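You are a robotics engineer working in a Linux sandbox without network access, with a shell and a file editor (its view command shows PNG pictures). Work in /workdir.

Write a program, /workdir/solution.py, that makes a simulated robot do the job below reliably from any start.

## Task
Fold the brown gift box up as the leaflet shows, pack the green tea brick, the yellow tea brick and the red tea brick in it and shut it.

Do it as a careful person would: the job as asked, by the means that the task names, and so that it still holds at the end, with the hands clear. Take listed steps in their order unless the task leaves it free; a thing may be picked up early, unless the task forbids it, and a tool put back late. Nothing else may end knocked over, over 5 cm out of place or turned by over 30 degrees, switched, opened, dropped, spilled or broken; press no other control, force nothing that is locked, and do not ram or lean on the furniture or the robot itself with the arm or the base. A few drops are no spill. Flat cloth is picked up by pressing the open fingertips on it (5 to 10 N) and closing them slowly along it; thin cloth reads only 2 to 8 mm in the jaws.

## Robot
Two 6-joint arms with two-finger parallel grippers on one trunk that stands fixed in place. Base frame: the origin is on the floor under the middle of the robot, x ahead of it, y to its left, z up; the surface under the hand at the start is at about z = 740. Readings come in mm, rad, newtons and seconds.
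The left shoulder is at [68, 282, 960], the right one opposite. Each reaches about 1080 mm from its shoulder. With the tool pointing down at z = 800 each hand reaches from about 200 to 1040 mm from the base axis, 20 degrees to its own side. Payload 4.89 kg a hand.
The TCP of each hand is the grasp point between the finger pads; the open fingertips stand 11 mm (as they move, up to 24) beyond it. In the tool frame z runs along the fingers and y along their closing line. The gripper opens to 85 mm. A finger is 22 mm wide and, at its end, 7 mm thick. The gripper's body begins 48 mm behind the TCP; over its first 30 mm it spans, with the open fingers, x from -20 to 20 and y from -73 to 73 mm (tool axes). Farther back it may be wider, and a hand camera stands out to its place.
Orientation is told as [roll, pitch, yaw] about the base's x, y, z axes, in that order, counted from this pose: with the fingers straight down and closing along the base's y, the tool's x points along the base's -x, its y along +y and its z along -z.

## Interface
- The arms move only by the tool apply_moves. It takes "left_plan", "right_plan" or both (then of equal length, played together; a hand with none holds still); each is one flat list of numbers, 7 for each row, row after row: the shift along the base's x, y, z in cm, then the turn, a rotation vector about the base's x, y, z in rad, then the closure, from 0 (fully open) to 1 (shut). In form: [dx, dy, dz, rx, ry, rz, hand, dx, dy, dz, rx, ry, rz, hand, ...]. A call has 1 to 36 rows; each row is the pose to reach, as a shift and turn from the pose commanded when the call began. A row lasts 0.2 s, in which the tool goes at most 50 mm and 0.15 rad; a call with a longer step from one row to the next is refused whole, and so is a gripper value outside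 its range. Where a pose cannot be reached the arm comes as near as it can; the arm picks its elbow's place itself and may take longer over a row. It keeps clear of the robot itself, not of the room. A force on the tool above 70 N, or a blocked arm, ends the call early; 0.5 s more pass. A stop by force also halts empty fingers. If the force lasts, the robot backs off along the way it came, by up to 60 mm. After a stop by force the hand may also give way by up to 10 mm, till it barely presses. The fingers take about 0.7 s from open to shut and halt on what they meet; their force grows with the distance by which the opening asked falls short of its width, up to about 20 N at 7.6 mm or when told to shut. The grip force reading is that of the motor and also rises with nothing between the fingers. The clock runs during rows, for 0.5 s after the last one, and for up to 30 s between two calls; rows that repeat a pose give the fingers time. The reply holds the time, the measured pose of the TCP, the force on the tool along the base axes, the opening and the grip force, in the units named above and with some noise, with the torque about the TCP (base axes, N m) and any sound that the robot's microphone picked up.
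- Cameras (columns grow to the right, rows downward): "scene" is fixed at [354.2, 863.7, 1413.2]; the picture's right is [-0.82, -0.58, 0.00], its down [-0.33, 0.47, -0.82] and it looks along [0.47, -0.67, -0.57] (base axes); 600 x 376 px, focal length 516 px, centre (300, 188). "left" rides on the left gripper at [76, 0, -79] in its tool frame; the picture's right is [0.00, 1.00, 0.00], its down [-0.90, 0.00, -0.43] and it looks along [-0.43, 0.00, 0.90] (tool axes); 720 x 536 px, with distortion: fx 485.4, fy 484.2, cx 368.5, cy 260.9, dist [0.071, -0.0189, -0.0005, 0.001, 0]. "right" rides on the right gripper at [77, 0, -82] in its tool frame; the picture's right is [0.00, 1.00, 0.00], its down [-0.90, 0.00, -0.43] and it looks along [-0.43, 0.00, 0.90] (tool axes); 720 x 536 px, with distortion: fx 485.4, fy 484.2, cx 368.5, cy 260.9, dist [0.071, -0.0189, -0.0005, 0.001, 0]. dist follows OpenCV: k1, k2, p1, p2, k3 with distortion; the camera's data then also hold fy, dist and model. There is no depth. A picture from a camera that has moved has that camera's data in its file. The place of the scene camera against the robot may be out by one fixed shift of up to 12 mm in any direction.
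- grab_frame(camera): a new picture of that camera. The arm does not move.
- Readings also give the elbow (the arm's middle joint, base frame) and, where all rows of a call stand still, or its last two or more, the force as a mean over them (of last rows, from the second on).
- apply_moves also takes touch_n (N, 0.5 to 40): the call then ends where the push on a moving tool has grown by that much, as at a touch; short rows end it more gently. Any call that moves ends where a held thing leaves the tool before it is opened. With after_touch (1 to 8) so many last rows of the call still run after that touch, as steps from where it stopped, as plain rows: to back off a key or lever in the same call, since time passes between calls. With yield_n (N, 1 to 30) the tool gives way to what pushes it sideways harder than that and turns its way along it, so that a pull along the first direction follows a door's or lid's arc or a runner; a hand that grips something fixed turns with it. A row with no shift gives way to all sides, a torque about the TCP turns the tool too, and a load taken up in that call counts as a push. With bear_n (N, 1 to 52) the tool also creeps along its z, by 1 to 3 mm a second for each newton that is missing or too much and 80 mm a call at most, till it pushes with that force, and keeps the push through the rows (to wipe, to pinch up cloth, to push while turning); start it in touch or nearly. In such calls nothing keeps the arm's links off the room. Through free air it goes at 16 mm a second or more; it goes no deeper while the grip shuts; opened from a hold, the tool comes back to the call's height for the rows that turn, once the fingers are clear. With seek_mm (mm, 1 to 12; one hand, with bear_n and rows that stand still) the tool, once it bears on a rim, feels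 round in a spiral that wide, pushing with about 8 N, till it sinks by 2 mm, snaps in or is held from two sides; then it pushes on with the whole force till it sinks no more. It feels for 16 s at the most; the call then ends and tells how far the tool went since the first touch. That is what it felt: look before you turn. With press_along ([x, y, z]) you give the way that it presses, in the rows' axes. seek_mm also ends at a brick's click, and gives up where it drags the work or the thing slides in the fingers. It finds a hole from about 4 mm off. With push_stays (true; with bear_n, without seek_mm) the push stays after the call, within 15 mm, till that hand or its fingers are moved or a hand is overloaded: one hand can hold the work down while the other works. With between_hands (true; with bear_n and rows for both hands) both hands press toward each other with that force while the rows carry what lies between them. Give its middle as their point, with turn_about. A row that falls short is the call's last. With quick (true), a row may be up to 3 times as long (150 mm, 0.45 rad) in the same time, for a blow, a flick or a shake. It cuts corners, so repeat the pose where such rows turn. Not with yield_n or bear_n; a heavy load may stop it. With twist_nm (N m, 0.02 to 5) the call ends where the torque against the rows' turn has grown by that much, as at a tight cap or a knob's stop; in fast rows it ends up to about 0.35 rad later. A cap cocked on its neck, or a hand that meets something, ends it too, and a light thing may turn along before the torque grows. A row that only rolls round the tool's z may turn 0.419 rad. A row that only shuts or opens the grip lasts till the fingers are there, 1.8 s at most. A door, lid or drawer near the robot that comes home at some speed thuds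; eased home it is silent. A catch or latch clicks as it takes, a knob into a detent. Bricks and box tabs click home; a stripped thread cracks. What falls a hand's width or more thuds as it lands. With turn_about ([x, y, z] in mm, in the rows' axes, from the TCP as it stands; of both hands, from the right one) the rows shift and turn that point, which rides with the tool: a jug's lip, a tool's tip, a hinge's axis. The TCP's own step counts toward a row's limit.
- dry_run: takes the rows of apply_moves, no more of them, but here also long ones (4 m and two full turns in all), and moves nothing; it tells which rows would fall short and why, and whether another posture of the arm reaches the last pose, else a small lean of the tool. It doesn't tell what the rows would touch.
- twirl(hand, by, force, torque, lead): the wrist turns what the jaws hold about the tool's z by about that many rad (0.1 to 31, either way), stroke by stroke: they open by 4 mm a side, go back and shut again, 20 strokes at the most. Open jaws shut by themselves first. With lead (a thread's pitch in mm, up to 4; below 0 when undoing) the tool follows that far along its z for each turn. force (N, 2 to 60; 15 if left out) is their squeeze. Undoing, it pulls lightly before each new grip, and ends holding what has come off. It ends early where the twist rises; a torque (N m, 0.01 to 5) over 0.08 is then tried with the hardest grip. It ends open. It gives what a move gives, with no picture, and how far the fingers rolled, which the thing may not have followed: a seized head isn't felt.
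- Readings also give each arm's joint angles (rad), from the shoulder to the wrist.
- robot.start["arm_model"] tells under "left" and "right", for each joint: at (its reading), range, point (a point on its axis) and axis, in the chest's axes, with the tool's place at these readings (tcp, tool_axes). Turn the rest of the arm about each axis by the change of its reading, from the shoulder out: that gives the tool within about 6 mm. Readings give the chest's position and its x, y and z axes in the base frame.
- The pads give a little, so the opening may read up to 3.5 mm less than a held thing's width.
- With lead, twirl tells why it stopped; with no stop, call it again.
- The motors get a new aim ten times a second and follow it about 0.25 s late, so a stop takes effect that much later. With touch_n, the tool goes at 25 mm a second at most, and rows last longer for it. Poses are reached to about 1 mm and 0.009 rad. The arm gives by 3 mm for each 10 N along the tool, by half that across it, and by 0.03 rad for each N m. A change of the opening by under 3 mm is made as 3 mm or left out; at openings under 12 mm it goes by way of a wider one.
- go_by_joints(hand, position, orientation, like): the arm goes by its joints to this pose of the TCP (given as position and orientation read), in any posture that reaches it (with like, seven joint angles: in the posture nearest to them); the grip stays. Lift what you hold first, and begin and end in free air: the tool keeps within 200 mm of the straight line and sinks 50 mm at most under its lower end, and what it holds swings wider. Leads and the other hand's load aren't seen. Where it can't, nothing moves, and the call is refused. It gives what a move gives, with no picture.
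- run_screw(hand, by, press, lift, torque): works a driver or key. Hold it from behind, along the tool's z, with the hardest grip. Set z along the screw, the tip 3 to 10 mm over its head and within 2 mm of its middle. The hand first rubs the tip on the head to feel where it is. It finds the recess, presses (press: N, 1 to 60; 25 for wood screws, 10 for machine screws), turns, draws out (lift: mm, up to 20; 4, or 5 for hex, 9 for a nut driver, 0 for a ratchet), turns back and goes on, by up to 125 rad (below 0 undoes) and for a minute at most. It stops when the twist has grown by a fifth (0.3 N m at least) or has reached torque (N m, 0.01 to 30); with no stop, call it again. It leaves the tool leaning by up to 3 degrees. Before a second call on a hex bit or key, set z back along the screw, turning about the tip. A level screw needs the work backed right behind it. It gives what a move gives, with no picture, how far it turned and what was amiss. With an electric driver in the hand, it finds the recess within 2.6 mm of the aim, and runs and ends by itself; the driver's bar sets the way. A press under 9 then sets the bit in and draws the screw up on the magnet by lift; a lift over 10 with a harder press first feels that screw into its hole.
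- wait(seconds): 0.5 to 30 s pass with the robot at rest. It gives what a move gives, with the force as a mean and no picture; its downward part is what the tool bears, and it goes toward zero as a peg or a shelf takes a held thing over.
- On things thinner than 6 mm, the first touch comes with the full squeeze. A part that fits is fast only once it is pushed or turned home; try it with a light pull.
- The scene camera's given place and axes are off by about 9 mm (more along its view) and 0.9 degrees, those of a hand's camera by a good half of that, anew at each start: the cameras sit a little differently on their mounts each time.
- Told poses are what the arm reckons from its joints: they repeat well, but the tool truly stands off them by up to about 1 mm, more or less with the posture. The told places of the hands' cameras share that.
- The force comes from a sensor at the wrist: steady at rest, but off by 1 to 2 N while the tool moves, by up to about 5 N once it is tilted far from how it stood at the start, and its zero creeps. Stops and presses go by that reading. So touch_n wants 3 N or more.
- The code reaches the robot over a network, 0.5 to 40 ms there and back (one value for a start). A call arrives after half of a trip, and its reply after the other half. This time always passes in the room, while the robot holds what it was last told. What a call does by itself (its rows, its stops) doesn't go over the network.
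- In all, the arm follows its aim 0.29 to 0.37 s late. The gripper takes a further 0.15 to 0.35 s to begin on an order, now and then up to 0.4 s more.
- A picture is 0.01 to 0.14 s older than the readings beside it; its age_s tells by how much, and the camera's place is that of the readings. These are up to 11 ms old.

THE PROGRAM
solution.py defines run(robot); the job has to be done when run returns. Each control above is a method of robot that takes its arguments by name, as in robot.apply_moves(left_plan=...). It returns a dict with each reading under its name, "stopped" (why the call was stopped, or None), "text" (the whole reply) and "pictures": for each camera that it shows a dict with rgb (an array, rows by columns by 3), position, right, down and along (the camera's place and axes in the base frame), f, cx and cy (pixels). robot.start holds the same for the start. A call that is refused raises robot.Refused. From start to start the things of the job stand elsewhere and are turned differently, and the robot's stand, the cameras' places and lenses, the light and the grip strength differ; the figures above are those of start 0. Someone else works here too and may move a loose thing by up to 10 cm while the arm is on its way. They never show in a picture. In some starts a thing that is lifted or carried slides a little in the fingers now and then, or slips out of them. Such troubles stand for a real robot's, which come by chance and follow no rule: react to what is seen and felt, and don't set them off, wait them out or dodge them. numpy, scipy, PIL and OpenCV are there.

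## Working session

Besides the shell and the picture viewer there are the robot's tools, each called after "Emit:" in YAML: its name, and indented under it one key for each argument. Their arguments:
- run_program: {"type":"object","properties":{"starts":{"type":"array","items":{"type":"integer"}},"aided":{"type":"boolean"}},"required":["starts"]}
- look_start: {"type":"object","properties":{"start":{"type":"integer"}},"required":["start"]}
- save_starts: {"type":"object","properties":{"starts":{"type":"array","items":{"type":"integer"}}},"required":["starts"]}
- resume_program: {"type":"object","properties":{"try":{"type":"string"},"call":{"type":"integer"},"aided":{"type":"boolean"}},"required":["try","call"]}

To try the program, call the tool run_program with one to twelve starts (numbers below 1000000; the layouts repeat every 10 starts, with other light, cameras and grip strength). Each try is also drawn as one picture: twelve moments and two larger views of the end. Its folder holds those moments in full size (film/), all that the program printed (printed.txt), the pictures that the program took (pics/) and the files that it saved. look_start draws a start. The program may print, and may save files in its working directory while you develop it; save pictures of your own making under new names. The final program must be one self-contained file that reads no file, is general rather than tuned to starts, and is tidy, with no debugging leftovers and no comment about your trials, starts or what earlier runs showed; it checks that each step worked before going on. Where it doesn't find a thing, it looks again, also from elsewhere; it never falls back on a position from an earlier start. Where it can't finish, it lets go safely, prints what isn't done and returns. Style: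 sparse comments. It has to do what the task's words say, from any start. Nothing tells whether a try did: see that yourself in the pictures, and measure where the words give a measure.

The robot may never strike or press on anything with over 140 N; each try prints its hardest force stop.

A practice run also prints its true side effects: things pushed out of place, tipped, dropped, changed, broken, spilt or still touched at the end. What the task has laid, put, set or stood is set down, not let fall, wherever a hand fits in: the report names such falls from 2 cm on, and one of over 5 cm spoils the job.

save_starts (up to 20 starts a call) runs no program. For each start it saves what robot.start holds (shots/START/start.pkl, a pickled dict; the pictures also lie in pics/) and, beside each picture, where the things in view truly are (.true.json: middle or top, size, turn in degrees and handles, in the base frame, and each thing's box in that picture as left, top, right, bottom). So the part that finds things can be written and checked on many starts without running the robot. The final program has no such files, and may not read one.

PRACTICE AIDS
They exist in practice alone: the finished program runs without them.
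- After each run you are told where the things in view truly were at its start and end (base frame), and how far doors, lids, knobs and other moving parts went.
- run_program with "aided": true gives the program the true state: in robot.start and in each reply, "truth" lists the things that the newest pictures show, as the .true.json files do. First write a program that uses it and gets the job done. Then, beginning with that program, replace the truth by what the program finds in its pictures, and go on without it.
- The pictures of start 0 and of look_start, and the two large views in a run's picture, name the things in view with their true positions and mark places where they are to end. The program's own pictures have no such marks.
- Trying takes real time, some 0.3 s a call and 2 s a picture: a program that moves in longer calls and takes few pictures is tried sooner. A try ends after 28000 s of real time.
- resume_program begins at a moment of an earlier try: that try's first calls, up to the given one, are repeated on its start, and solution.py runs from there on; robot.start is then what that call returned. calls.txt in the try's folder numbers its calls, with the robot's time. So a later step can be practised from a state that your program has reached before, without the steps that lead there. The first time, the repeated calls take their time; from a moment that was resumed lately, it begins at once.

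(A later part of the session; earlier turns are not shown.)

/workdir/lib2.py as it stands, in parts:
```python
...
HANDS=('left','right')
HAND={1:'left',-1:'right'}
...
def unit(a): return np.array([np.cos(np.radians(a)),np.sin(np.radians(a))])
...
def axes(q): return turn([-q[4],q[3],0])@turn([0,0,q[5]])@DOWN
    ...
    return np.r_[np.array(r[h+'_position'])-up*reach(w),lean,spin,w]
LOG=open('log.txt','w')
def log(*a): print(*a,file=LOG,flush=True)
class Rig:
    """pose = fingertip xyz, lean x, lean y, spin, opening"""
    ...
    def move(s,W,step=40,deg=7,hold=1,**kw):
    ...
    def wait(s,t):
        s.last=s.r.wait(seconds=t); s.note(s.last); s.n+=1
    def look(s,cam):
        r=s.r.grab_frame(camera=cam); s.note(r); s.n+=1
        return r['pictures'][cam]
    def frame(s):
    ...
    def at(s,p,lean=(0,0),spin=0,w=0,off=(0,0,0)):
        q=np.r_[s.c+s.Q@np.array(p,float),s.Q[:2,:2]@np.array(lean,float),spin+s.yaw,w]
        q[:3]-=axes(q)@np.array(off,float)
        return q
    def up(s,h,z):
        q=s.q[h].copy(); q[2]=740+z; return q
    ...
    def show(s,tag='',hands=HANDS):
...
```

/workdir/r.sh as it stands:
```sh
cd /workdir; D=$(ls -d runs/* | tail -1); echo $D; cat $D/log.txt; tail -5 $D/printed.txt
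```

View /workdir/my/v.png

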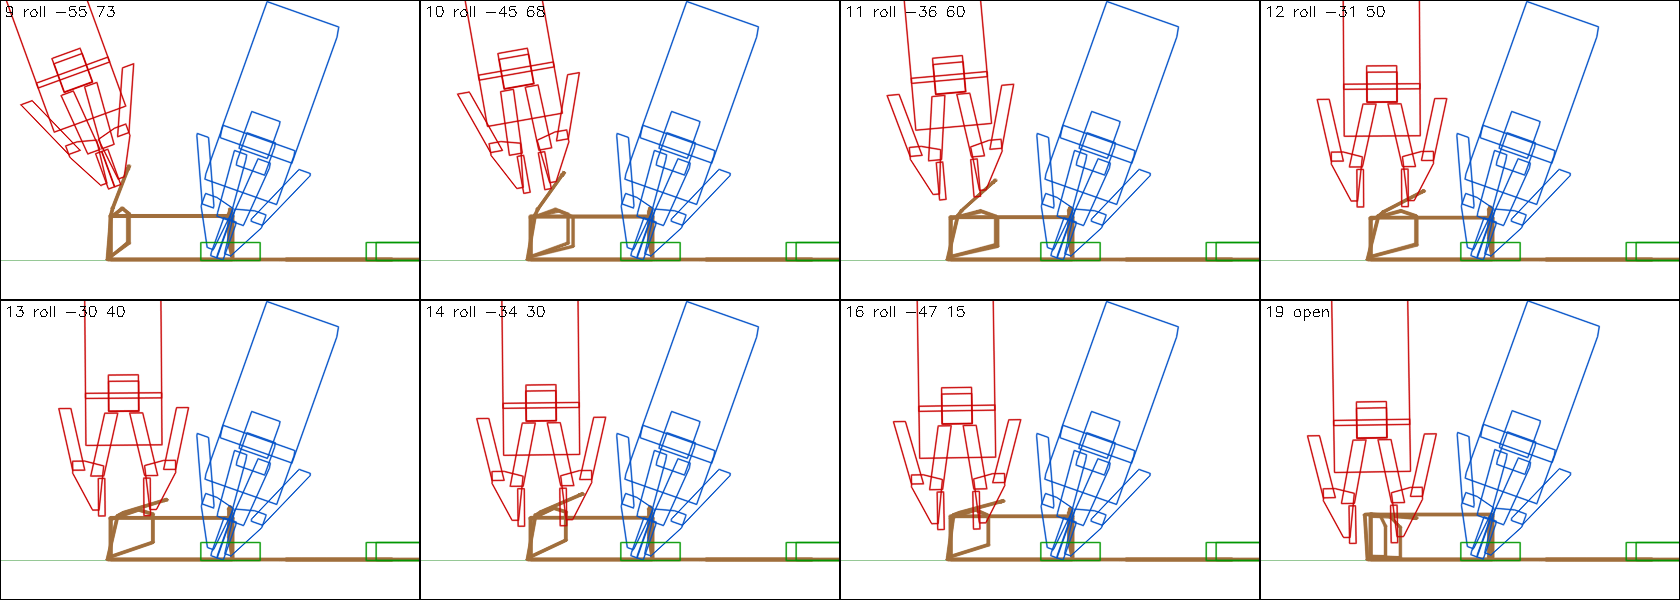

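```bash
cd /workdir && for d in 011 012 013 014 015; do echo == $d; head -c 2500 runs/${d}_start5/log.txt 2>/dev/null | cut -c1-150; done
```

```text
== 011
[4]  l:[-9.7 -0.2  4. ] F[ 0.3 -6.1 25.7] w0.0 r:[150.3  -0.7 100.5] F[-0.4  0.1 -0.5] w0.0  box [0. 0. 1.] -89.0 0 
down [135.5   0.    0. ] [ 0.9 -0.9  3.7] [0. 0. 1.] 
in [130.7   0.6   0. ] [13.   0.2  3.7] [0. 1. 1.] 
a=8 [130.    0.7   2.9] [10.8  3.1 -1.2] [-1.  1.  1.] RS=3
a=15 [129.4   0.7   5.7] [11.6  1.8 -0.8] [-1.  1.  1.] RS=7
a=25 [127.8   0.8  11.9] [12.2  0.7 -1. ] [-2.  1.  1.] RS=14
a=35 [118.1  -0.1  18.3] [-0.3  0.  -0.2] [-2.  1.  1.] 
a=45 [113.9   0.5  22.9] [ 0.2  0.6 -0.1] [-2.  1.  1.] 
a=55 [108.9   0.6  26.8] [-0.1 -0.5  0.3] [-2.  1.  1.] 
a=65 [103.1  -0.3  29.6] [-0.1  0.4 -0.4] [-2.  1.  1.] 
under [125.4   0.2  22.4] [-0.1 -0.3  0.3] [-2.  1.  1.] 
off [144.5   0.1  20.2] [-0.6  0.5  0.1] [-2.  1.  1.] 
== 012
[3] press l:[-286.7 -171.8  265.4] F[ 0.6 -0.4 -0.6] w85.3 r:[-0.2 40.2  2.4] F[-0.8 -1.8  8.6] w85.6  box [ 0.  -0.2  1. ] -89.0 0 
[4] dragged l:[-286.6 -171.7  265.3] F[ 0.4 -0.2 -0.4] w85.3 r:[   1.8 -136.6    1.3] F[-0.5  2.4  7.4] w86.4  box [  -0.3 -137.3    1. ] -89.0 0 
STOP stopped in row 3 (right hand): the held thing left the tool; the commanded pose is now the measured one
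[7] up l:[-286.6  -34.3  265.1] F[ 0.4 -0.2 -0.5] w85.3 r:[ 2.1 -0.6 59. ] F[-0.3  0.1 -0.4] w85.3  box [-0.4 -0.4  2. ] -89.0 0 
[645.4   1.6 740. ]
[ 0.  -0.8 -0.6]
[10]  l:[-9.8  0.2  3.4] F[-0.2 -3.5 17.4] w0.0 r:[150.7 -45.6  66.8] F[ 0.1 -0.3 -0.8] w0.0  box [-0.4  0.6  1. ] -89.0 0 
STOP stopped in row 4 (right hand): the force on the tool passed its limit at 70 N (the readings are from after the stop); the commanded pose is now t
under [152.6 -45.3   0.1] [ 1.8 -4.3  7. ] [-0.4  0.6  1. ] 
a=0 [121.6 -43.7   0. ] [4.4 0.7 3.8] [-11.4   2.8   1. ] 
a=20 [119.8 -44.6  11.1] [ 0.7 -0.4 -1.4] [-11.4   2.8   1. ] 
a=45 [112.5 -44.5  24.8] [ 0.6 -0.4 -0.8] [-11.4   2.8   1. ] 
   back [121.  -44.1   0.2] [ 4.2 -2.9 15.1] [-11.4   2.8   2. ] 
a=70 [100.7 -44.1  33.7] [ 0.7 -0.2 -1. ] [-11.4   2.8   1. ] 
   back [120.6 -44.1   9. ] [ 0.3 -0.  -0.4] [-11.4   2.8   1. ] 
a=90 [ 89.3 -44.6  36.3] [ 0.5 -0.1 -1. ] [-11.4   2.8   1. ] 
   back [116.3 -44.   19.4] [-0.3 -0.3 -0.1] [-11.4   2.8   1. ] 
a=105 [ 80.4 -44.2  36.3] [ 0.6  0.1 -0.6] [-11.4   2.8   1. ] 
   back [111.  -44.6  26.9] [ 0.1 -0.  -0.7] [-11.4   2.8   1. ] 
a=115 [ 75.1 -44.5  34.2] [ 0.1 -0.3 -0.8] [-11.4   2.8   1. ] 
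   back [106.1 -44.2  30.9] [ 0.1 -0.8 -0.8] [-11.4   2.8   1. ] 
a=125 [ 69.3 -44.1  32.4] [ 0.9 -0.2 -1. ] [-11.4   2.8   1. ] 
   back [100.8 -43.9  33.7] [ 0.1 -0.4 -1.1] [-11.4   2.8   1. ] 
a=135 [ 64.4 -44.4  28.5] [ 0.7  0.2 -0.6] [-11.4   2.8   1. ] 
   back [ 95.5 -44.3  35.8] [-0.  -0.5 -0.7] [-11.4   2.8   1. ] 
a=145 [ 61.1 -44.3  24.7] [ 0.6 -0.2 -0.8] [-11.4   2.8   1. ] 
   back [ 89.4 -44.5  36.3] [ 0.3 -0.5 -0.9] [-11.4   2.8   1. ] 
wait [ 89.4 -44.5  36.3] [ 0.1 -0.5 -0.7] [-11.4   2.8   1. ] 
wait [ 89.4 -44.5  36.3] [ 0.1 -0.2 -0.3] [-11.4   2.8   1. ] 
wait [ 89.4 -44.5  36.3] [ 0.4 -0.4 -0.3] [-11.4   2.8   1. ] 
== 013
[4] press 0 -2 15 l:[-286.7 -171.9  265.5] F[-0.1 -0.6 -0.4] w85.3 r:[ 0.2 40.3  2.5] F[ 0.8 -2.9  8.7] w85.6  box [ 0.  -0.2  1. ] -89.0 0 
[5]    dragged l:[-286.8 -171.7  265.4] F[ 0.2 -0.5 -0.6] w85.3 r:[ 0.3 31.7  2.7] F[-0.9  3.   5.9] w85.6  box [-0.1 -7.2  1. ] -89.0 0 
[6]    dragged l:[-286.7 -171.7  265.4] F[ 0.4 -0.8 -0.6] w85.3 r:[ 0.7 12.   2.2] F[-0.5  3.4  7.1] w85.6  box [ -0.4 -25.2   1. ] -89.0 0 
[7]    dragged l:[-286.7 -171.7  265.3] F[ 0.5 -0.6 -0.5] w85.3 r:[  0.3 -28.2   2.4] F[-0.2  3.7  6.6] w85.6  box [  0.  -57.3   1. ] -89.0 0 
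[11] press 0 -2 4 l:[-286.4 -113.8  265.5] F[ 0.4 -0.4 -0.2] w85.3 r:[ 0.4 39.6  2.5] F[ 0.8 -2.6  8. ] w85.6  box [ 0.2 -0.2  1. ] -89.0 0 
[12]    dragged l:[-286.4 -113.8  265.5] F[ 0.5 -0.5 -0.1] w85.3 r:[-0.1 49.5  2.3] F[-0.7 -3.8  8.6] w85.6  box [-0.6  9.8  1. ] -89.0 0 
[13]    dragged l:[-286.4 -113.8  265.4] F[ 0.2 -0.4 -0.2] w85.3 r:[ 0.2 69.6  2.2] F[-0.2 -3.5  7.4] w85.6  box [-0.3 28.8  1. ] -89.0 0 
[14]    dragged l:[-286.4 -113.9  265.5] F[ 0.3 -0.5 -0.2] w85.3 r:[ -0.2 109.2   2.3] F[ 0.  -3.6  7.3] w85.6  box [-0.7 65.8  1. ] -89.0 0 
[18] press 0 -6 4 l:[-285.6 -180.   265.6] F[ 0.2 -0.1 -0.3] w85.3 r:[ 0.1 40.1  2.4] F[ 1.1 -4.  14.1] w85.6  box [ 0.2 -0.2  1. ] -89.0 0 
[19]    dragged l:[-285.5 -179.8  265.4] F[-0.2 -0.3 -0.1] w85.3 r:[ 0.4 33.   2.3] F[-0.5  4.7 12.2] w85.6  box [ 0.1 -6.2  1. ] -89.0 0 
[20]    dragged l:[-285.5 -179.8  265.4] F[-0.  -0.3 -0.3] w85.3 r:[ 0.2 13.1  1.9] F[-0.2  5.4 12. ] w86.4  box [  0.8 -25.2   1. ] -89.0 0 
[21]    dragged l:[-285.5 -179.7  265.4] F[-0.1 -0.3  0. ] w85.3 r:[  0.3 -27.3   0.7] F[-0.2  5.  10.7] w87.5  box [  0.1 -64.2   1. ] -89.0 0 
STOP stopped in row 2 (right hand): the held thing left the tool; the commanded pose is now the measured one
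[25] press 0 1 4 l:[-285.9 -114.7  265.3] F[ 0.7 -0.5  0.4] w85.3 r:[-0.1 40.4  2.6] F[-0.5 -0.7  2.6] w85.3  box [-0.2 -0.2  1. ] -89.0 0 
[26]    dragged l:[-285.9 -114.7  265.4] F[ 0.6 -0.4  0.3] w85.3 r:[ 0.2 50.1  2.7] F[-0.6 -1.6  3.6] w85.3  box [-0.1  7.8  1. ] -89.0 0 
[27]    dragged l:[-285.9 -114.8  265.4] F[ 0.7 -0.2  0.3] w85.3 r:[-0.  70.1  2.5] F[-0.9 -2.1  4.9] w85.3  box [ 0.2 23.8  1. ] -89.0 0 
[28]    dragged l:[-286.  -114.7  265.4] F[ 0.5 -0.4  0.3] w85.3 r:[ -0.1 109.6   2.6] F[-0.8 -1.8  4.8] w85.3  box [-0.3 54.8  1. ] -89.0 0 
[32] press 1 -2 4 l:[-285.4 -169.4  265.5] F[ 0.3 -0.1 -0.5] w85.3 r:[ 0.4 39.7  2.7] F[ 1.  -2.5  9.9] w0.0  box [0.2 0.4 1. ] -89.0 0 
[3
== 014
[783.2   4.  740. ] [-181.2   -4.     0. ]
[3] press l:[-104.7   29.8    3.2] F[ 0.2 -1.9  8.2] w0.0 r:[105.5  29.7   3.2] F[ 1.  -0.8  7.7] w0.0  box [ 0.  -0.2  1. ] -89.0 0 
[4] drag l:[-103.9 -147.2    3.1] F[0.4 4.4 8.2] w0.0 r:[ 106.9 -150.6    3.3] F[0.1 4.4 8.5] w0.0  box [   1.3 -159.3    1. ] -90.0 0 
[5] up l:[-103.4 -149.6   40. ] F[ 0.7  0.5 -0.6] w0.0 r:[ 106.6 -153.6   40.1] F[-0.1  0.3 -0.6] w0.0  box [   1.3 -160.3    1. ] -90.0 0 
[622.8   0.4 740. ] [-20.8  -0.4   0. ]
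[7] press l:[-104.9   29.8    3.2] F[-0.  -2.   9.2] w0.0 r:[104.8  29.9   3.2] F[ 0.7 -2.   8.8] w0.0  box [0.4 0.2 1. ] -90.0 0 
[8] drag l:[-105.1   11.9    3. ] F[-0.7  3.8  7.2] w0.0 r:[105.7  10.5   3.4] F[0.3 4.  7. ] w0.0  box [  0.3 -16.8   1. ] -90.0 0 
[9] up l:[-104.5    9.5   40.1] F[ 0.8  0.4 -0.5] w0.0 r:[105.8   8.1  40.3] F[ 0.2  0.3 -0.9] w0.0  box [  0.3 -17.8   2. ] -90.0 0 
[604.8  -0.2 740. ] [-2.8  0.2  0. ]
[13]  l:[-9.8  9.9  3.2] F[-0.5 -4.3 18.1] w0.0 r:[169.3 -45.2  53.6] F[ 0.1 -0.1 -0.9] w0.0  box [-0.2  0.2  1. ] -90.0 0 
under [122.7 -45.1 -19.9] [ 0.5 -0.5 -0.5] [-0.2  0.2  1. ] 
a=0 [121.2 -45.5  -0.2] [ 3.   1.1 -3.6] [-0.2  1.2  1. ] RS=15
a=20 [119.9 -45.   11.5] [ 2.4 -1.1 -3.4] [-0.2  1.2  1. ] RS=27
a=45 [112.8 -45.1  24.8] [ 2.2  0.1 -3. ] [-0.2  1.2  1. ] RS=46
   back [120.1 -45.6  -5.6] [ 0.4 -0.3 -0.1] [-0.2  1.2  1. ] RS=20
a=70 [101.7 -45.4  34.2] [ 3.9 -0.4 -1.2] [-0.2  1.2  1. ] RS=66
   back [120.7 -45.1   9.3] [ 0.2 -0.1 -0.6] [-0.2  1.2  1. ] RS=32
a=90 [ 89.7 -45.2  37.3] [ 3.9 -0.8 -0.6] [-0.2  1.2  1. ] RS=86
   back [115.7 -45.4  20.1] [ 0.1 -0.3 -0.6] [-0.2  1.2  1. ] RS=42
a=105 [ 81.9 -45.2  37.4] [ 3.5 -0.7 -1.4] [-0.2  1.2  1. ] RS=99
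   back [110.5 -45.1  27.2] [ 0.4 -0.2 -1. ] [-0.2  1.2  1. ] RS=50
a=115 [ 75.4 -44.6  36.2] [3.4 0.9 0.3] [-0.2  2.2  1. ] RS=109
   back [106.3 -45.7  31.4] [ 0.5 -0.2 -0.5] [-0.2  2.2  1. ] RS=58
a=125 [ 70.4 -45.   33.4] [2.4 0.1 1.4] [-0.2  2.2  1. ] RS=118
   back [101.1 -45.3  34. ] [ 0.1 -0.1 -0.8] [-0.2  2.2  1. ] RS=67
a=135 [ 65.3 -45.2  29.7] [ 2.8 -1.2  1.2] [-0.2  2.2  1. ] RS=128
   back [ 96.1 -45.1  36.2] [ 0.9 -0.1 -1. ] [-0.2  2.2  1. ] RS=76
a=145 [ 61.8 -44.9  26.6] [ 3.7 -1.1  4. ] [-0.2  2.2  1. ] RBE=-3 RFE=-3 RS=136
   back [ 89.6 -45.1  37. ] [ 0.9 -0.1 -1. ] [-0.2  2.2  1. ] RBE=-1 RFE=-1 RS=86
wait [ 89.6 -45.1  37. ] [ 0.8 -0.1 -0.9] [-0.2  2.2  1. ] RBE=-1 RFE=-1 RS=86
wait [ 89.6 -45.1  37. ] [ 1.3 -0.2 -0.8] [-0.2  2.2  1. ] RBE=-1 RFE=-1 RS=86
wait 
== 015
[4]  l:[-9.8 10.8  3.2] F[-0.6 -4.3 17.3] w0.0 r:[168.7 -44.9  54.3] F[ 0.1  0.3 -0.9] w0.0  box [-0.2  0.2  1. ] -90.0 0 
under [122.  -45.1 -20.2] [ 0.3 -0.5 -0.5] [-0.2  0.2  1. ] 
a=95 [ 87.1 -44.9  38.1] [ 3.4 -0.5 -2.3] [-0.2  0.2  1. ] RS=90
   back [120.3 -44.8   3. ] [ 0.4 -0.1 -0.8] [-0.2  0.2  1. ] RS=45
a=95 [ 86.7 -44.7  37.2] [ 3.5 -1.6 -1.2] [-0.2  1.2  1. ] RS=91
   back [121.2 -44.7   3.4] [ 0.6  0.3 -0.7] [-0.2  1.2  1. ] RS=48
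a=95 [ 86.9 -44.7  37.1] [ 3.8 -0.2 -1.6] [-0.2  1.2  1. ] RS=91
   back [120.3 -45.    2.8] [ 0.2 -0.2 -1. ] [-0.2  1.2  1. ] RS=50
a=95 [ 87.2 -44.9  37.1] [ 3.1 -0.6 -1.7] [-0.2  1.2  1. ] RS=90
wait [ 87.2 -45.   37. ] [ 2.7 -0.3 -1.3] [-0.2  1.2  1. ] RS=90
   back [120.6 -45.2   3. ] [ 0.2 -0.2 -0.4] [-0.2  1.2  1. ] RS=52
a=125 [ 69.9 -44.9  33.4] [ 3.1 -0.9  1.4] [-0.2  1.2  1. ] RS=118
   back [120.8 -45.1   3. ] [ 1.   0.1 -0.7] [-0.2  1.2  1. ] RS=60
a=125 [ 69.7 -44.9  33.4] [2.4 1.1 1.3] [-0.2  1.2  1. ] RS=118
wait [ 69.6 -45.1  33.3] [ 1.7 -0.2  1.5] [-0.2  1.2  1. ] RS=118
   back [120.7 -45.2   2.7] [ 0.6  0.2 -0.2] [-0.2  1.2  1. ] RS=70
a=140 [ 62.7 -44.7  27.4] [ 1.9 -1.   1. ] [-0.2  1.2  1. ] RS=134
   back [120.9 -44.7   3.3] [ 0.3  0.1 -0.6] [-0.2  1.2  1. ] RS=74
a=150 [ 59.9 -44.7  24.8] [4.9 0.7 5.7] [-0.2  1.2  1. ] RBE=-9 RFE=-9 RS=139
   back [120.3 -45.2   3.4] [ 0.8 -0.5 -1.1] [-0.2  1.2  1. ] RBE=-1 RFE=-1 RS=78
a=160 [ 57.8 -44.8  22.4] [ 8.7 -2.3 12.5] [-0.2  1.2  1. ] RBE=-21 RFE=-21 RS=144
   back [120.8 -44.7   2.7] [ 0.4 -0.2 -0.3] [-0.2  1.2  1. ] RBE=-7 RFE=-7 RS=81
a=170 [ 56.9 -44.6  21.8] [11.3 -4.5 25.9] [-1.2  1.2  1. ] RBE=-27 RFE=-27 RS=146
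   back [120.3 -45.1   2.8] [ 0.4 -0.4 -0.6] [-1.2  2.2  1. ] RBE=-10 RFE=-10 RS=84
a=170 [ 56.9 -44.8  21.4] [12.2 -6.4 26.2] [-1.2  2.2  1. ] RBE=-28 RFE=-28 RS=147
wait [ 55.6 -43.9  21.6] [ 8.8 -4.9 25.4] [-2.2  2.2  1. ] RBE=-28 RFE=-28 RS=147
   back [121.  -44.8   3. ] [ 0.4 -0.3 -0.3] [-2.2  2.2  1. ] RBE=-13 RFE=-13 RS=88
a=180 [ 56.3 -44.6  20.8] [12.1 -9.8 38.7] [-2.2  2.2  1. ] RBE=-31 RFE=-32 RS=148
   back [120.5 -45.1   2.5] [-0.2 -0.3 -0.6] [-2.2  2.2  1. ] RBE=-14 RFE=-14 RS=88
wait [120.6 -45.1   2.6] [-0.  -0.3 -0.4] [-1.2  1.2  1. ] RBE=-14 RFE=-14 RS=88
wait [120.6 -45.1   2.6] [-0.3 -0.4 -0.4] [-1.2  1.2  1. ] RBE=-14 RFE=-14 RS=88
```

View /workdir/my/leafz.png

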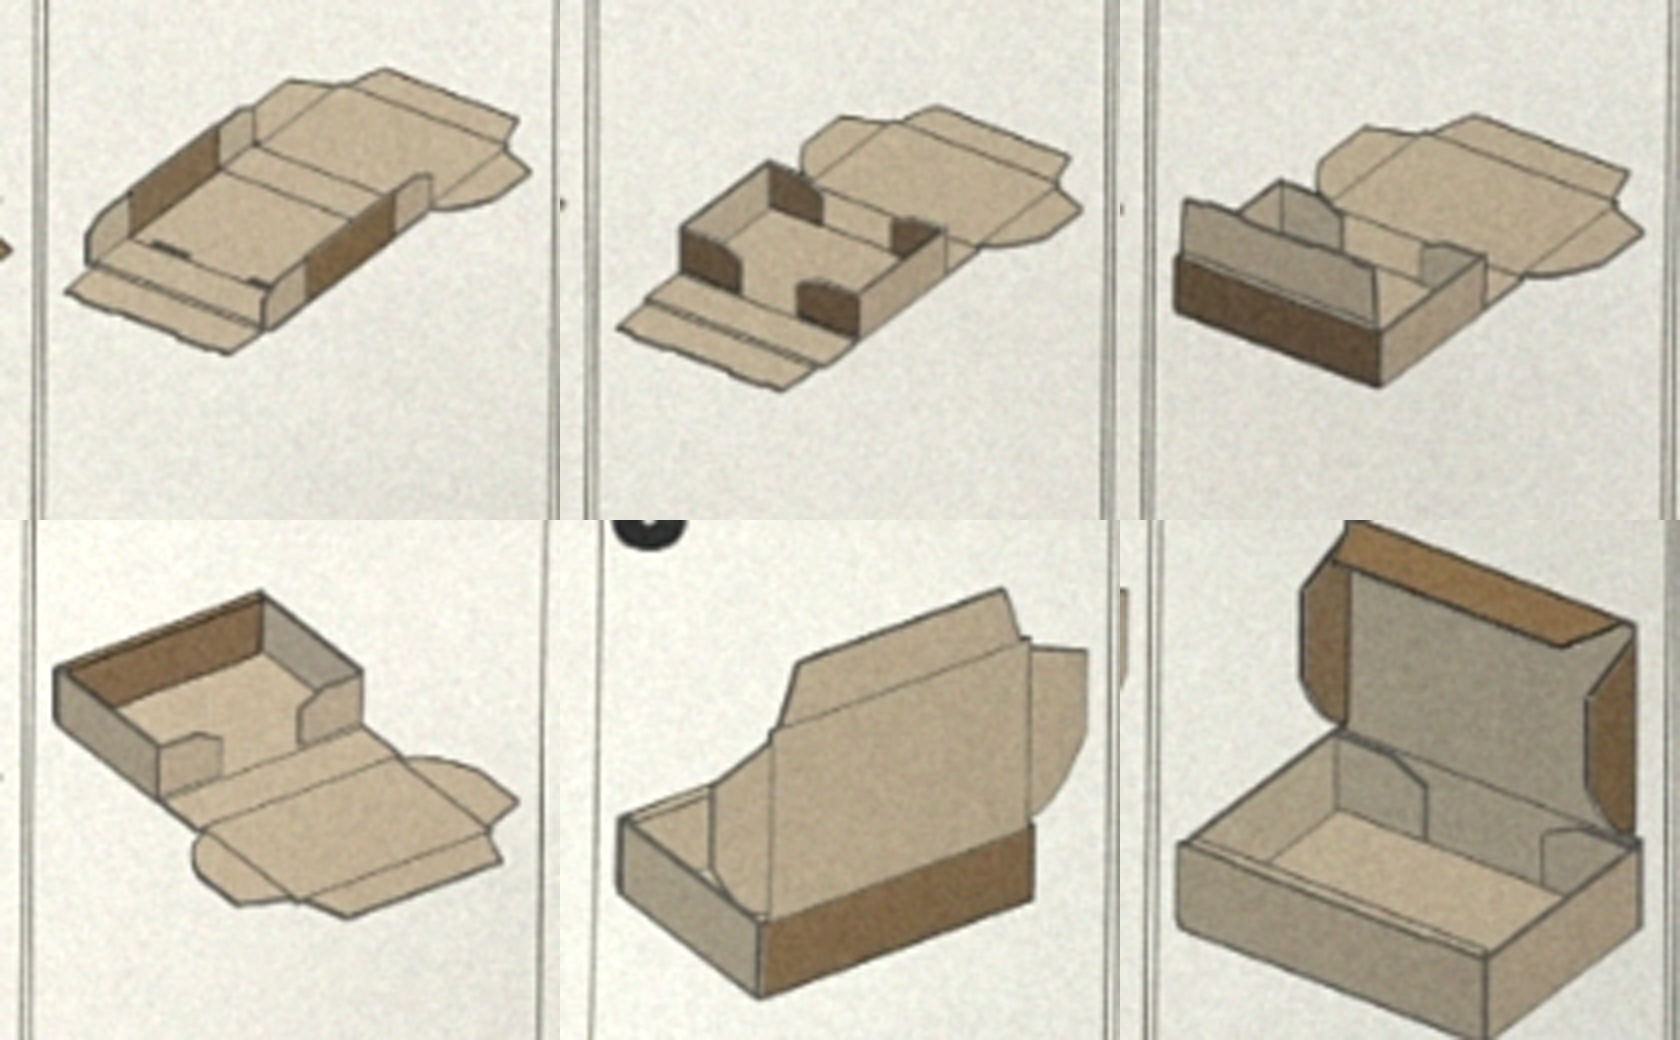

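```bash
cd /workdir && cat > steps.py <<'EOF'
def hold(b,s,p,lean=25,lx=0):
    h=HAND[s]; P=lambda z:b.at([*p,z],(lx,s*lean),-s*90)
    b.move({h:[b.up(h,max(90,b.q[h][2]-740)),P(90),P(15)]})
    b.move({h:P(-4)},step=6)
def clear(b,*hs):
    b.move({h:b.up(h,max(90,b.q[h][2]-740)) for h in hs})
def fold_side(b,s,top=158):
    h=HAND[s]
    P=lambda y,z:b.at([-45,s*y,z],(0,s*35),-s*90,off=(-11,0,0))
    def arc(a,r=34):
        u=unit(a); return P(86.5+r*u[0]+1.4*u[1],1.4+r*u[1]-1.4*u[0])
    b.move({h:[b.up(h,max(90,b.q[h][2]-740)),P(150,90)]})
    hold(b,-s,(5,-s*10))
    b.move({h:[P(150,20),P(150,-18),P(122,-18)]+[arc(a) for a in np.linspace(-30,top,26)]})
    b.wait(25); b.show('held',[h])
    b.move({h:[arc(a) for a in np.linspace(top,50,12)]+[P(130,40),P(130,90)]}); b.show('side',[h])
def fold_ear(b,s,e,top=155,t=10):
    h=HAND[s]
    def P(a,z,r=40):
        u=unit(a); n=np.array([u[1],-u[0]])
        x,y=r*u+12*n
        return b.at([e*(60.7+x),s*(88-y),z],(0,s*8),-s*90+0*a)
    b.move({h:[b.up(h,70),P(-35,70),P(-35,14)]+[P(x,14) for x in np.linspace(-35,top,25)]})
    b.wait(t); b.show(f'ear',[h])
    b.move({h:[P(x,14) for x in np.linspace(top,45,10)]+[P(45,70)]}); b.show('ear',[h])
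def front_up(b):
    h='right'
    P=lambda x,z:b.at([x,0,z],(-35,0),0,off=(-11,0,0))
    def arc(a,r=78):
        u=unit(a); return P(-64-r*u[0]-1.4*u[1],1.4+r*u[1]-1.4*u[0])
    b.move({h:[b.up(h,max(90,b.q[h][2]-740)),P(-190,90),P(-190,-30),P(-140,-30)]})
    b.move({h:[arc(x) for x in np.arange(-20,86,5)]}); b.show(f'front',[h])
def roll(b):
    h='right'
    def P(t,r=38):
        u=unit(90-t); return b.at([-64+r*u[0]-1.4*u[1],0,46.4+r*u[1]+1.4*u[0]],(-35+t*.25,0),0,off=(-11*np.clip((100-t)/20,-1,1),0,0))
    prev=0
    for t in (15,30,45,60,75,90,105,120,135):
        b.move({h:[P(x) for x in np.arange(prev,t+.1,5)]}); b.show(f'roll {t}',[h]); prev=t
    b.wait(10)
    b.move({h:[P(x) for x in np.arange(t,0,-10)]+[b.at([-140,0,90],(-35,0))]}); b.show(f'off',[h])
EOF
cat > e1.py <<'EOF'
def run(robot):
    b=Rig(robot); b.frame()
    b.move({'left':b.at([0,300,250]),'right':b.at([-100,-350,350])}); b.look('scene'); b.frame(); log(b.fresh)
    for s in (-1,1):
        fold_side(b,s); clear(b,*HANDS); b.frame()
    for s in (1,-1):
        hold(b,-s,(0,-s*25),20)
        fold_ear(b,s,1,145); fold_ear(b,s,-1,122)
        clear(b,*HANDS); b.frame()
    b.move({'right':b.at([-190,-100,120])}); b.show('ready')
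    hold(b,1,(45,0),8,20)
    front_up(b); roll(b); clear(b,*HANDS); b.show('end')
EOF
cat lib2.py steps.py e1.py > solution.py
```

```text
(no output)
```

Emit:
resume_program:
  try: "014_start5"
  call: 9
  aided: true

```text
start 5: the program ran to its end; ended at 253 s after 51 calls; force stops 0; side effects: none; picture: runs/019_start5/film.png
truly, at the start (base frame, mm): brown gift box middle [783.0, 4.0, 741.0], turned -89.0 degrees; tea brick middle [670.0, -258.0, 749.0], turned 114.0 degrees; brown gift box inside top [785.0, 4.0, 743.0], turned -89.0 degrees; tea brick middle [838.0, -243.0, 749.0], turned 85.0 degrees; tea brick middle [839.0, 238.0, 749.0], turned -21.0 degrees; brown gift box left front ear middle [692.0, 111.0, 741.0], turned to -0.0 degrees (shut 90.0, open 0.0); brown gift box left side middle [781.0, 113.0, 741.0], turned to 0.0 degrees (shut 90.0, open 0.0); brown gift box right front ear middle [696.0, -107.0, 741.0], turned to -0.0 degrees (shut 90.0, open 0.0); brown gift box right side middle [785.0, -105.0, 741.0], turned to 0.0 degrees (shut 90.0, open 0.0); brown gift box inner wall middle [645.0, 1.0, 741.0], turned to 0.0 degrees (shut 90.0, open 0.0); brown gift box wall top middle [670.0, 2.0, 741.0], turned to -0.0 degrees (shut 90.0, open 0.0); brown gift box front wall middle [696.0, 2.0, 741.0], turned to -0.0 degrees (shut 90.0, open 0.0); brown gift box left back ear middle [867.0, 114.0, 741.0], turned to 0.0 degrees (shut 90.0, open 0.0); brown gift box right back ear middle [871.0, -103.0, 741.0], turned to 0.0 degrees (shut 90.0, open 0.0)
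truly, at the end (base frame, mm): brown gift box middle [612.0, 0.0, 741.0], turned -90.0 degrees; tea brick middle [670.0, -258.0, 749.0], turned 114.0 degrees; brown gift box inside top [614.0, 0.0, 743.0], turned -90.0 degrees; tea brick middle [838.0, -243.0, 749.0], turned 85.0 degrees; tea brick middle [839.0, 238.0, 749.0], turned -21.0 degrees; brown gift box wall top middle [522.0, 0.0, 781.0], turned to 50.4 degrees (shut 90.0, open 0.0); brown gift box inner wall middle [538.0, 0.0, 800.0], turned to 31.0 degrees (shut 90.0, open 0.0); brown gift box left back ear middle [674.0, 63.0, 765.0], turned to 87.9 degrees (shut 90.0, open 0.0); brown gift box right back ear middle [674.0, -62.0, 765.0], turned to 88.1 degrees (shut 90.0, open 0.0); brown gift box back wall middle [699.0, 0.0, 742.0], turned to 0.0 degrees (shut 90.0, open 0.0); brown gift box front wall middle [534.0, 0.0, 760.0], turned to 52.8 degrees (shut 90.0, open 0.0); brown gift box left side middle [612.0, 88.0, 764.0], turned to 86.8 degrees (shut 90.0, open 0.0); brown gift box right side middle [612.0, -87.0, 764.0], turned to 87.0 degrees (shut 90.0, open 0.0); brown gift box left front ear middle [549.0, 59.0, 766.0], turned to 84.9 degrees (shut 90.0, open 0.0); brown gift box lid middle [780.0, 0.0, 742.0], turned to -0.0 degrees (shut 90.0, open 0.0); brown gift box left lid wing middle [783.0, 99.0, 742.0], turned to 0.0 degrees (shut 90.0, open 0.0)
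truly, parts that move: brown gift box left front ear turns from 90 (shut) to 0 (open) degrees: -0 at the start, -25.6 to 131.4 on the way, 84.9 at the end; brown gift box left side turns from 90 (shut) to 0 (open) degrees: 0 at the start, 0 to 145.1 on the way, 86.8 at the end; brown gift box right front ear turns from 90 (shut) to 0 (open) degrees: -0 at the start, -0 to -0 on the way, -0 at the end; brown gift box right side turns from 90 (shut) to 0 (open) degrees: 0 at the start, 0 to 145.4 on the way, 87 at the end; brown gift box inner wall turns from 90 (shut) to 0 (open) degrees: 0 at the start, 0 to 57.2 on the way, 31 at the end; brown gift box wall top turns from 90 (shut) to 0 (open) degrees: -0 at the start, -0 to 50.4 on the way, 50.4 at the end; brown gift box front wall turns from 90 (shut) to 0 (open) degrees: -0 at the start, -0.1 to 93.3 on the way, 52.8 at the end; brown gift box left back ear turns from 90 (shut) to 0 (open) degrees: 0 at the start, -25.5 to 147.7 on the way, 87.9 at the end
```

```bash
sh /workdir/r.sh
```

```text
runs/019_start5
['', 'inside', 'left side', 'left back ear', 'left front ear', 'left lid wing', 'back wall', 'front wall', 'inner wall', 'lid']
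[7] held r:[-44 -65  16] F[-1.1 -5.  13.5]  box [2 1 1] 0  RBE=-26 RS=145
[8] side r:[ -45 -139   84] F[-0.4 -0.1 -1.4]  box [2 1 1] 0  RBE=-12 RS=87
[14] held l:[-43  66  16] F[ 0.4  3.  15.1]  box [ 2 -1  1] 0  LBE=-26 LFE=-26 LS=145 RBE=-12 RS=87
[15] side l:[-45 139  84] F[ 0.6 -1.7 -0.4]  box [ 2 -1  1] 0  LBE=-12 LFE=-12 LS=87 RBE=-12 RS=87
[20] ear l:[35 55 15] F[ 1.  -1.2 -0.2]  box [1 0 1] 0  LBE=148 LFE=-12 LS=80 RBE=-12 RS=87
[21] ear l:[98 68 70] F[-0.  -0.6 -0.6]  box [1 0 1] 0  LBE=88 LFE=-12 LS=80 RBE=-12 RS=87
[23] ear l:[-49  48  14] F[-1.3 -0.4  0.2]  box [1 0 1] 0  LBE=88 LFE=131 LS=88 RBE=-12 RS=87
[24] ear l:[-97  68  70] F[-0.3 -0.5 -0.6]  box [1 0 1] 0  LBE=88 LFE=77 LS=83 RBE=-12 RS=87
[29] ear r:[ 35 -55  14] F[ 0.3  0.6 -0.4]  box [1 0 1] 0  LBE=88 LFE=77 LS=83 RBE=148 RS=81
[30] ear r:[ 97 -68  70] F[0.1 0.4 0.4]  box [1 0 1] 0  LBE=88 LFE=77 LS=83 RBE=88 RS=80
[32] ear r:[-50 -48  14] F[-0.3  0.6  0.3]  box [2 0 1] 0  LBE=88 LFE=77 LS=83 RBE=88 RS=88
[33] ear r:[-97 -69  70] F[0.3 0.3 0.1]  box [2 0 1] 0  LBE=88 LFE=77 LS=83 RBE=88 RS=84
[35] ready l:[-1 24 90] F[ 0.4 -1.1 -0.1] r:[-189 -100  120] F[0.  0.4 0.2]  box [0 0 1] 0  LBE=88 LFE=77 LS=83 RBE=88 RS=84
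[39] front r:[-82   0  74] F[-0.1  0.4  1.6]  box [1 0 1] 0  FW=79 IW=6 LBE=88 LFE=87 LS=79 RBE=88 RS=79
[40] roll 15 r:[-65   0  79] F[-0.2  0.6  2.7]  box [1 0 1] 0  FW=91 IW=5 LBE=88 LFE=91 LS=79 RBE=88 RS=79
[41] roll 30 r:[-57   0  77] F[-1.6  1.3  4.1]  box [1 0 1] 0  FW=92 IW=10 LBE=88 LFE=102 LS=79 RBE=88 RS=79
[42] roll 45 r:[-49   0  73] F[-2.4  0.4  4.3]  box [1 0 1] 0  FW=93 IW=13 LBE=88 LFE=107 LS=79 RBE=88 RS=79
[43] roll 60 r:[-42   0  66] F[-0.2 -0.2  5.5]  box [2 0 1] 0  FW=93 IW=13 LBE=88 LFE=106 LS=79 RBE=88 RS=79
[44] roll 75 r:[-38   0  59] F[-0.4  0.8  6.9]  box [2 0 1] 0  FW=93 IW=15 LBE=88 LFE=105 LS=80 RBE=88 RS=80
[45] roll 90 r:[-35   1  55] F[-13.9  -1.7  18.2]  box [2 0 1] 0  FW=93 IW=21 LBE=88 LFE=107 LS=81 RBE=88 RS=81
[46] roll 105 r:[-30   2  53] F[-19.6  -2.3  33.1]  box [3 0 1] 0  FW=93 IW=26 LBE=88 LFE=108 LS=82 RBE=88 RS=82
[47] roll 120 r:[-24   2  50] F[-20.2  -1.3  46.6]  box [3 0 1] 0  FW=92 IW=39 LBE=88 LFE=107 LS=83 RBE=88 RS=83
[48] roll 135 r:[-24   2  48] F[-9.9 -3.6 55.3]  box [3 0 1] 0  FW=92 IW=51 LBE=88 LFE=106 LS=84 RBE=88 RS=84
[50] off r:[-140    0   90] F[1.7 1.  0.8]  box [3 0 1] 0  FW=53 IW=31 LBE=88 LFE=85 LS=87 RBE=88 RS=87
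[51] end l:[46  0 90] F[-0.5 -0.2 -0.4] r:[-139    0   90] F[1.6 0.8 1. ]  box [2 0 1] 0  FW=53 IW=31 LBE=88 LFE=85 LS=87 RBE=88 RS=87
```

```bash
cd /workdir && grep -n "" runs/019_start5/calls.txt | sed -n '40,50p'; python3 - <<'EOF'
s=open('steps.py').read()
s=s[:s.index('def roll')]
s+='''def roll(b,top=150):
    h='right'
    def P(t,r=42):
        lean=-np.interp(t,[0,30,90,150],[35,30,10,0]); u=unit(90-t); n=np.array([-u[1],u[0]])
        lead=90-t>-lean
        H=np.array([np.interp(t,[30,60],[-64,-66.5]),46.4])
        k=np.interp(t,[60,180],[0,1])
        p=H+(r if lead else r-13)*u+n*(1.4+5*k)
        return b.at([p[0],0,p[1]],(lean,0),90,off=(0,-6.5 if lead else 6.5,0))
    b.move({h:P(-5)}); b.show('spun',[h])
    prev=0
    for t in (30,45,60,70,80,90,100,110,120,135,top):
        b.move({h:[P(x) for x in np.arange(prev,t+.1,2.5)]}); b.show(f'roll {t}',[h]); prev=t
    b.wait(10)
    b.move({h:[P(x) for x in np.arange(t,0,-10)]+[b.at([-140,0,90],(-35,0),90)]}); b.show(f'off',[h])
def survey(b):
    b.move({'left':b.at([0,300,250]),'right':b.at([20,0,230],(-15,0))}); b.look('right'); b.frame(); log(len(b.fresh))
'''
open('steps.py','w').write(s)
import numpy as np
exec(open('lib2.py').read().replace("LOG=open('log.txt','w')",""))
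print(axes(np.array([0,0,0,0,0,90,0.])))
EOF
cat > e1.py <<'EOF'
def run(robot):
    b=Rig(robot); b.frame(); survey(b)
    b.move({'right':b.at([-190,-100,120])}); b.show('ready')
    hold(b,1,(45,0),8,20)
    front_up(b); roll(b); clear(b,*HANDS); b.show('end')
EOF
cat lib2.py steps.py e1.py > solution.py
```

```text
40:40 191.4 s apply_moves
41:41 201.9 s wait
42:42 205.2 s apply_moves
43:43 206.6 s apply_moves
44:44 210.4 s apply_moves
45:45 212.6 s apply_moves
46:46 214.3 s apply_moves
47:47 217.3 s apply_moves
48:48 222.5 s apply_moves
49:49 224.1 s apply_moves
50:50 225.7 s apply_moves
[[-0. -1.  0.]
 [-1.  0.  0.]
 [ 0.  0. -1.]]
```

Emit:
resume_program:
  try: "019_start5"
  call: 44
  aided: true

```text
start 5: the program ran to its end; ended at 274 s after 22 calls; force stops 0; side effects: none; picture: runs/020_start5/film.png
truly, at the start (base frame, mm): brown gift box middle [783.0, 4.0, 741.0], turned -89.0 degrees; tea brick middle [670.0, -258.0, 749.0], turned 114.0 degrees; brown gift box inside top [785.0, 4.0, 743.0], turned -89.0 degrees; tea brick middle [838.0, -243.0, 749.0], turned 85.0 degrees; tea brick middle [839.0, 238.0, 749.0], turned -21.0 degrees; brown gift box left front ear middle [692.0, 111.0, 741.0], turned to -0.0 degrees (shut 90.0, open 0.0); brown gift box left side middle [781.0, 113.0, 741.0], turned to 0.0 degrees (shut 90.0, open 0.0); brown gift box right front ear middle [696.0, -107.0, 741.0], turned to -0.0 degrees (shut 90.0, open 0.0); brown gift box right side middle [785.0, -105.0, 741.0], turned to 0.0 degrees (shut 90.0, open 0.0); brown gift box inner wall middle [645.0, 1.0, 741.0], turned to 0.0 degrees (shut 90.0, open 0.0); brown gift box wall top middle [670.0, 2.0, 741.0], turned to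 -0.0 degrees (shut 90.0, open 0.0); brown gift box front wall middle [696.0, 2.0, 741.0], turned to -0.0 degrees (shut 90.0, open 0.0); brown gift box left back ear middle [867.0, 114.0, 741.0], turned to 0.0 degrees (shut 90.0, open 0.0); brown gift box right back ear middle [871.0, -103.0, 741.0], turned to 0.0 degrees (shut 90.0, open 0.0)
truly, at the end (base frame, mm): brown gift box middle [611.0, 0.0, 741.0], turned -90.0 degrees; tea brick middle [670.0, -258.0, 749.0], turned 114.0 degrees; brown gift box inside top [613.0, 0.0, 743.0], turned -90.0 degrees; tea brick middle [838.0, -243.0, 749.0], turned 85.0 degrees; tea brick middle [839.0, 238.0, 749.0], turned -21.0 degrees; brown gift box wall top middle [521.0, 0.0, 781.0], turned to 57.6 degrees (shut 90.0, open 0.0); brown gift box inner wall middle [539.0, 0.0, 798.0], turned to 28.3 degrees (shut 90.0, open 0.0); brown gift box left back ear middle [673.0, 63.0, 765.0], turned to 87.9 degrees (shut 90.0, open 0.0); brown gift box right back ear middle [672.0, -62.0, 765.0], turned to 88.1 degrees (shut 90.0, open 0.0); brown gift box back wall middle [698.0, 0.0, 742.0], turned to 0.0 degrees (shut 90.0, open 0.0); brown gift box front wall middle [533.0, 0.0, 760.0], turned to 53.1 degrees (shut 90.0, open 0.0); brown gift box left side middle [611.0, 88.0, 764.0], turned to 86.8 degrees (shut 90.0, open 0.0); brown gift box right side middle [611.0, -88.0, 764.0], turned to 87.0 degrees (shut 90.0, open 0.0); brown gift box right front ear middle [548.0, -59.0, 765.0], turned to 85.1 degrees (shut 90.0, open 0.0); brown gift box left front ear middle [548.0, 60.0, 766.0], turned to 85.0 degrees (shut 90.0, open 0.0); brown gift box lid middle [779.0, 0.0, 742.0], turned to -0.0 degrees (shut 90.0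, open 0.0)
truly, parts that move: brown gift box left front ear turns from 90 (shut) to 0 (open) degrees: -0 at the start, -25.6 to 131.4 on the way, 85 at the end; brown gift box left side turns from 90 (shut) to 0 (open) degrees: 0 at the start, 0 to 145.1 on the way, 86.8 at the end; brown gift box right front ear turns from 90 (shut) to 0 (open) degrees: -0 at the start, -0 to 85.1 on the way, 85.1 at the end; brown gift box right side turns from 90 (shut) to 0 (open) degrees: 0 at the start, 0 to 145.4 on the way, 87 at the end; brown gift box inner wall turns from 90 (shut) to 0 (open) degrees: 0 at the start, 0 to 51.6 on the way, 28.3 at the end; brown gift box wall top turns from 90 (shut) to 0 (open) degrees: -0 at the start, -0 to 98.1 on the way, 57.6 at the end; brown gift box front wall turns from 90 (shut) to 0 (open) degrees: -0 at the start, -0.1 to 93.1 on the way, 53.1 at the end; brown gift box left back ear turns from 90 (shut) to 0 (open) degrees: 0 at the start, -25.5 to 147.7 on the way, 87.9 at the end
```

```bash
sh /workdir/r.sh
```

```text
runs/020_start5
13
[3] ready l:[  0 300 250] F[-0.5 -0.4 -0.8] r:[-190 -100  120] F[-0.2  0.2  0.1]  box [0 0 1] 0  LBE=88 LFE=77 LS=83 RBE=88 RS=84
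[7] front r:[-83  -1  74] F[-0.2  1.5  1.5]  box [1 0 1] 0  FW=78 IW=6 LBE=88 LFE=87 LS=79 RBE=88 RS=79 WT=7
[8] spun r:[-76   0  86] F[0.7 1.  2.5]  box [1 0 1] 0  FW=81 IW=4 LBE=88 LFE=87 LS=79 RBE=88 RS=79 WT=5
[9] roll 30 r:[-51   0  82] F[-1.   1.2  4. ]  box [1 0 1] 0  FW=92 IW=10 LBE=88 LFE=97 LS=79 RBE=88 RS=79 WT=12
[10] roll 45 r:[-43   0  77] F[-1.2  0.7  4.8]  box [2 0 1] 0  FW=93 IW=13 LBE=88 LFE=106 LS=79 RBE=88 RS=79 WT=20
[11] roll 60 r:[-37   0  69] F[-0.7  0.9  4.5]  box [2 0 1] 0  FW=93 IW=13 LBE=88 LFE=106 LS=79 RBE=88 RS=79 WT=36
[12] roll 70 r:[-34   0  64] F[ 1.  -0.2  4.8]  box [2 0 1] 0  FW=93 IW=12 LBE=88 LFE=104 LS=79 RBE=88 RS=79 WT=48
[13] roll 80 r:[-32   0  60] F[-0.8  0.5  8. ]  box [2 0 1] 0  FW=93 IW=14 LBE=88 LFE=106 LS=80 RBE=88 RS=80 WT=53
[14] roll 90 r:[-31   0  56] F[-1.1 -1.5 11. ]  box [2 0 1] 0  FW=93 IW=21 LBE=88 LFE=107 LS=81 RBE=88 RS=81 WT=55
[15] roll 100 r:[-30   0  53] F[-2.9 -2.2 15.1]  box [2 0 1] 0  FW=92 IW=28 LBE=88 LFE=107 LS=82 RBE=88 RS=82 WT=56
[16] roll 110 r:[-31   0  50] F[ 0.  -1.4 17.7]  box [2 0 1] 0  FW=92 IW=34 LBE=88 LFE=107 LS=84 RBE=88 RS=84 WT=59
[17] roll 120 r:[-31   0  47] F[ 1.  -3.2 21.2]  box [2 0 1] 0  FW=91 IW=36 LBE=88 LFE=107 LS=86 RBE=88 RS=86 WT=61
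[18] roll 135 r:[-35   0  34] F[2.4 1.  7.1]  box [2 0 1] 0  FW=89 IW=34 LBE=88 LFE=90 LS=90 RBE=88 RS=90 WT=97
[19] roll 150 r:[-38   0  31] F[ 5.4 -0.8 12.2]  box [2 0 1] 0  FW=88 IW=48 LBE=88 LFE=90 LS=90 RBE=88 RS=90 WT=98
[21] off r:[-141   -1   91] F[1.5 0.8 1.6]  box [1 0 1] 0  FW=53 IW=28 LBE=88 LFE=85 LS=87 RBE=88 RS=87 WT=58
[22] end l:[46  0 90] F[-1.1 -0.9 -0.7] r:[-140    0   91] F[1.7 1.  1. ]  box [1 0 1] 0  FW=53 IW=28 LBE=88 LFE=85 LS=87 RBE=88 RS=87 WT=58
```

```bash
cd /workdir && cat >> steps.py <<'EOF'
def squeeze(b):
    h='right'
    def P(x,z,w,lean): return b.at([x,0,z],(lean,0),90,w,off=(0,w/2,0))
    b.move({h:[P(-150,70,70,-50),P(-100,15,70,-50)]}); b.show('v0',[h])
    for a in [(-80,20,70,-50),(-66.5,25,70,-50),(-66.5,25,50,-42),(-66.5,25,41,-34),(-66.5,22,34,-20),(-66.5,16,25,-12),(-66,12,17,-5),(-65.5,10,11,0),(-65.5,10,7,0),(-61,10,0,0)]:
        b.move({h:P(*a)},step=4,hold=2); b.show(f'v {a}',[h]); log('      grip',b.last[h+'_grasp_force'])
    b.move({h:P(-72,10,24,0)},hold=3); b.show('open',[h]); b.move({h:P(-72,90,24,0)}); b.show('up',[h])
EOF
cat > e1.py <<'EOF'
def run(robot):
    b=Rig(robot); b.frame(); 
    b.q['left'][6]=0; b.move({'left':b.at([45,0,-4],(20,8),-90)})
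    squeeze(b); clear(b,*HANDS); survey(b); b.show('end')
EOF
cat lib2.py steps.py e1.py > solution.py; tail -3 runs/020_start5/calls.txt
```

```text
64 268.4 s wait
65 272.6 s apply_moves
66 274.0 s apply_moves
```

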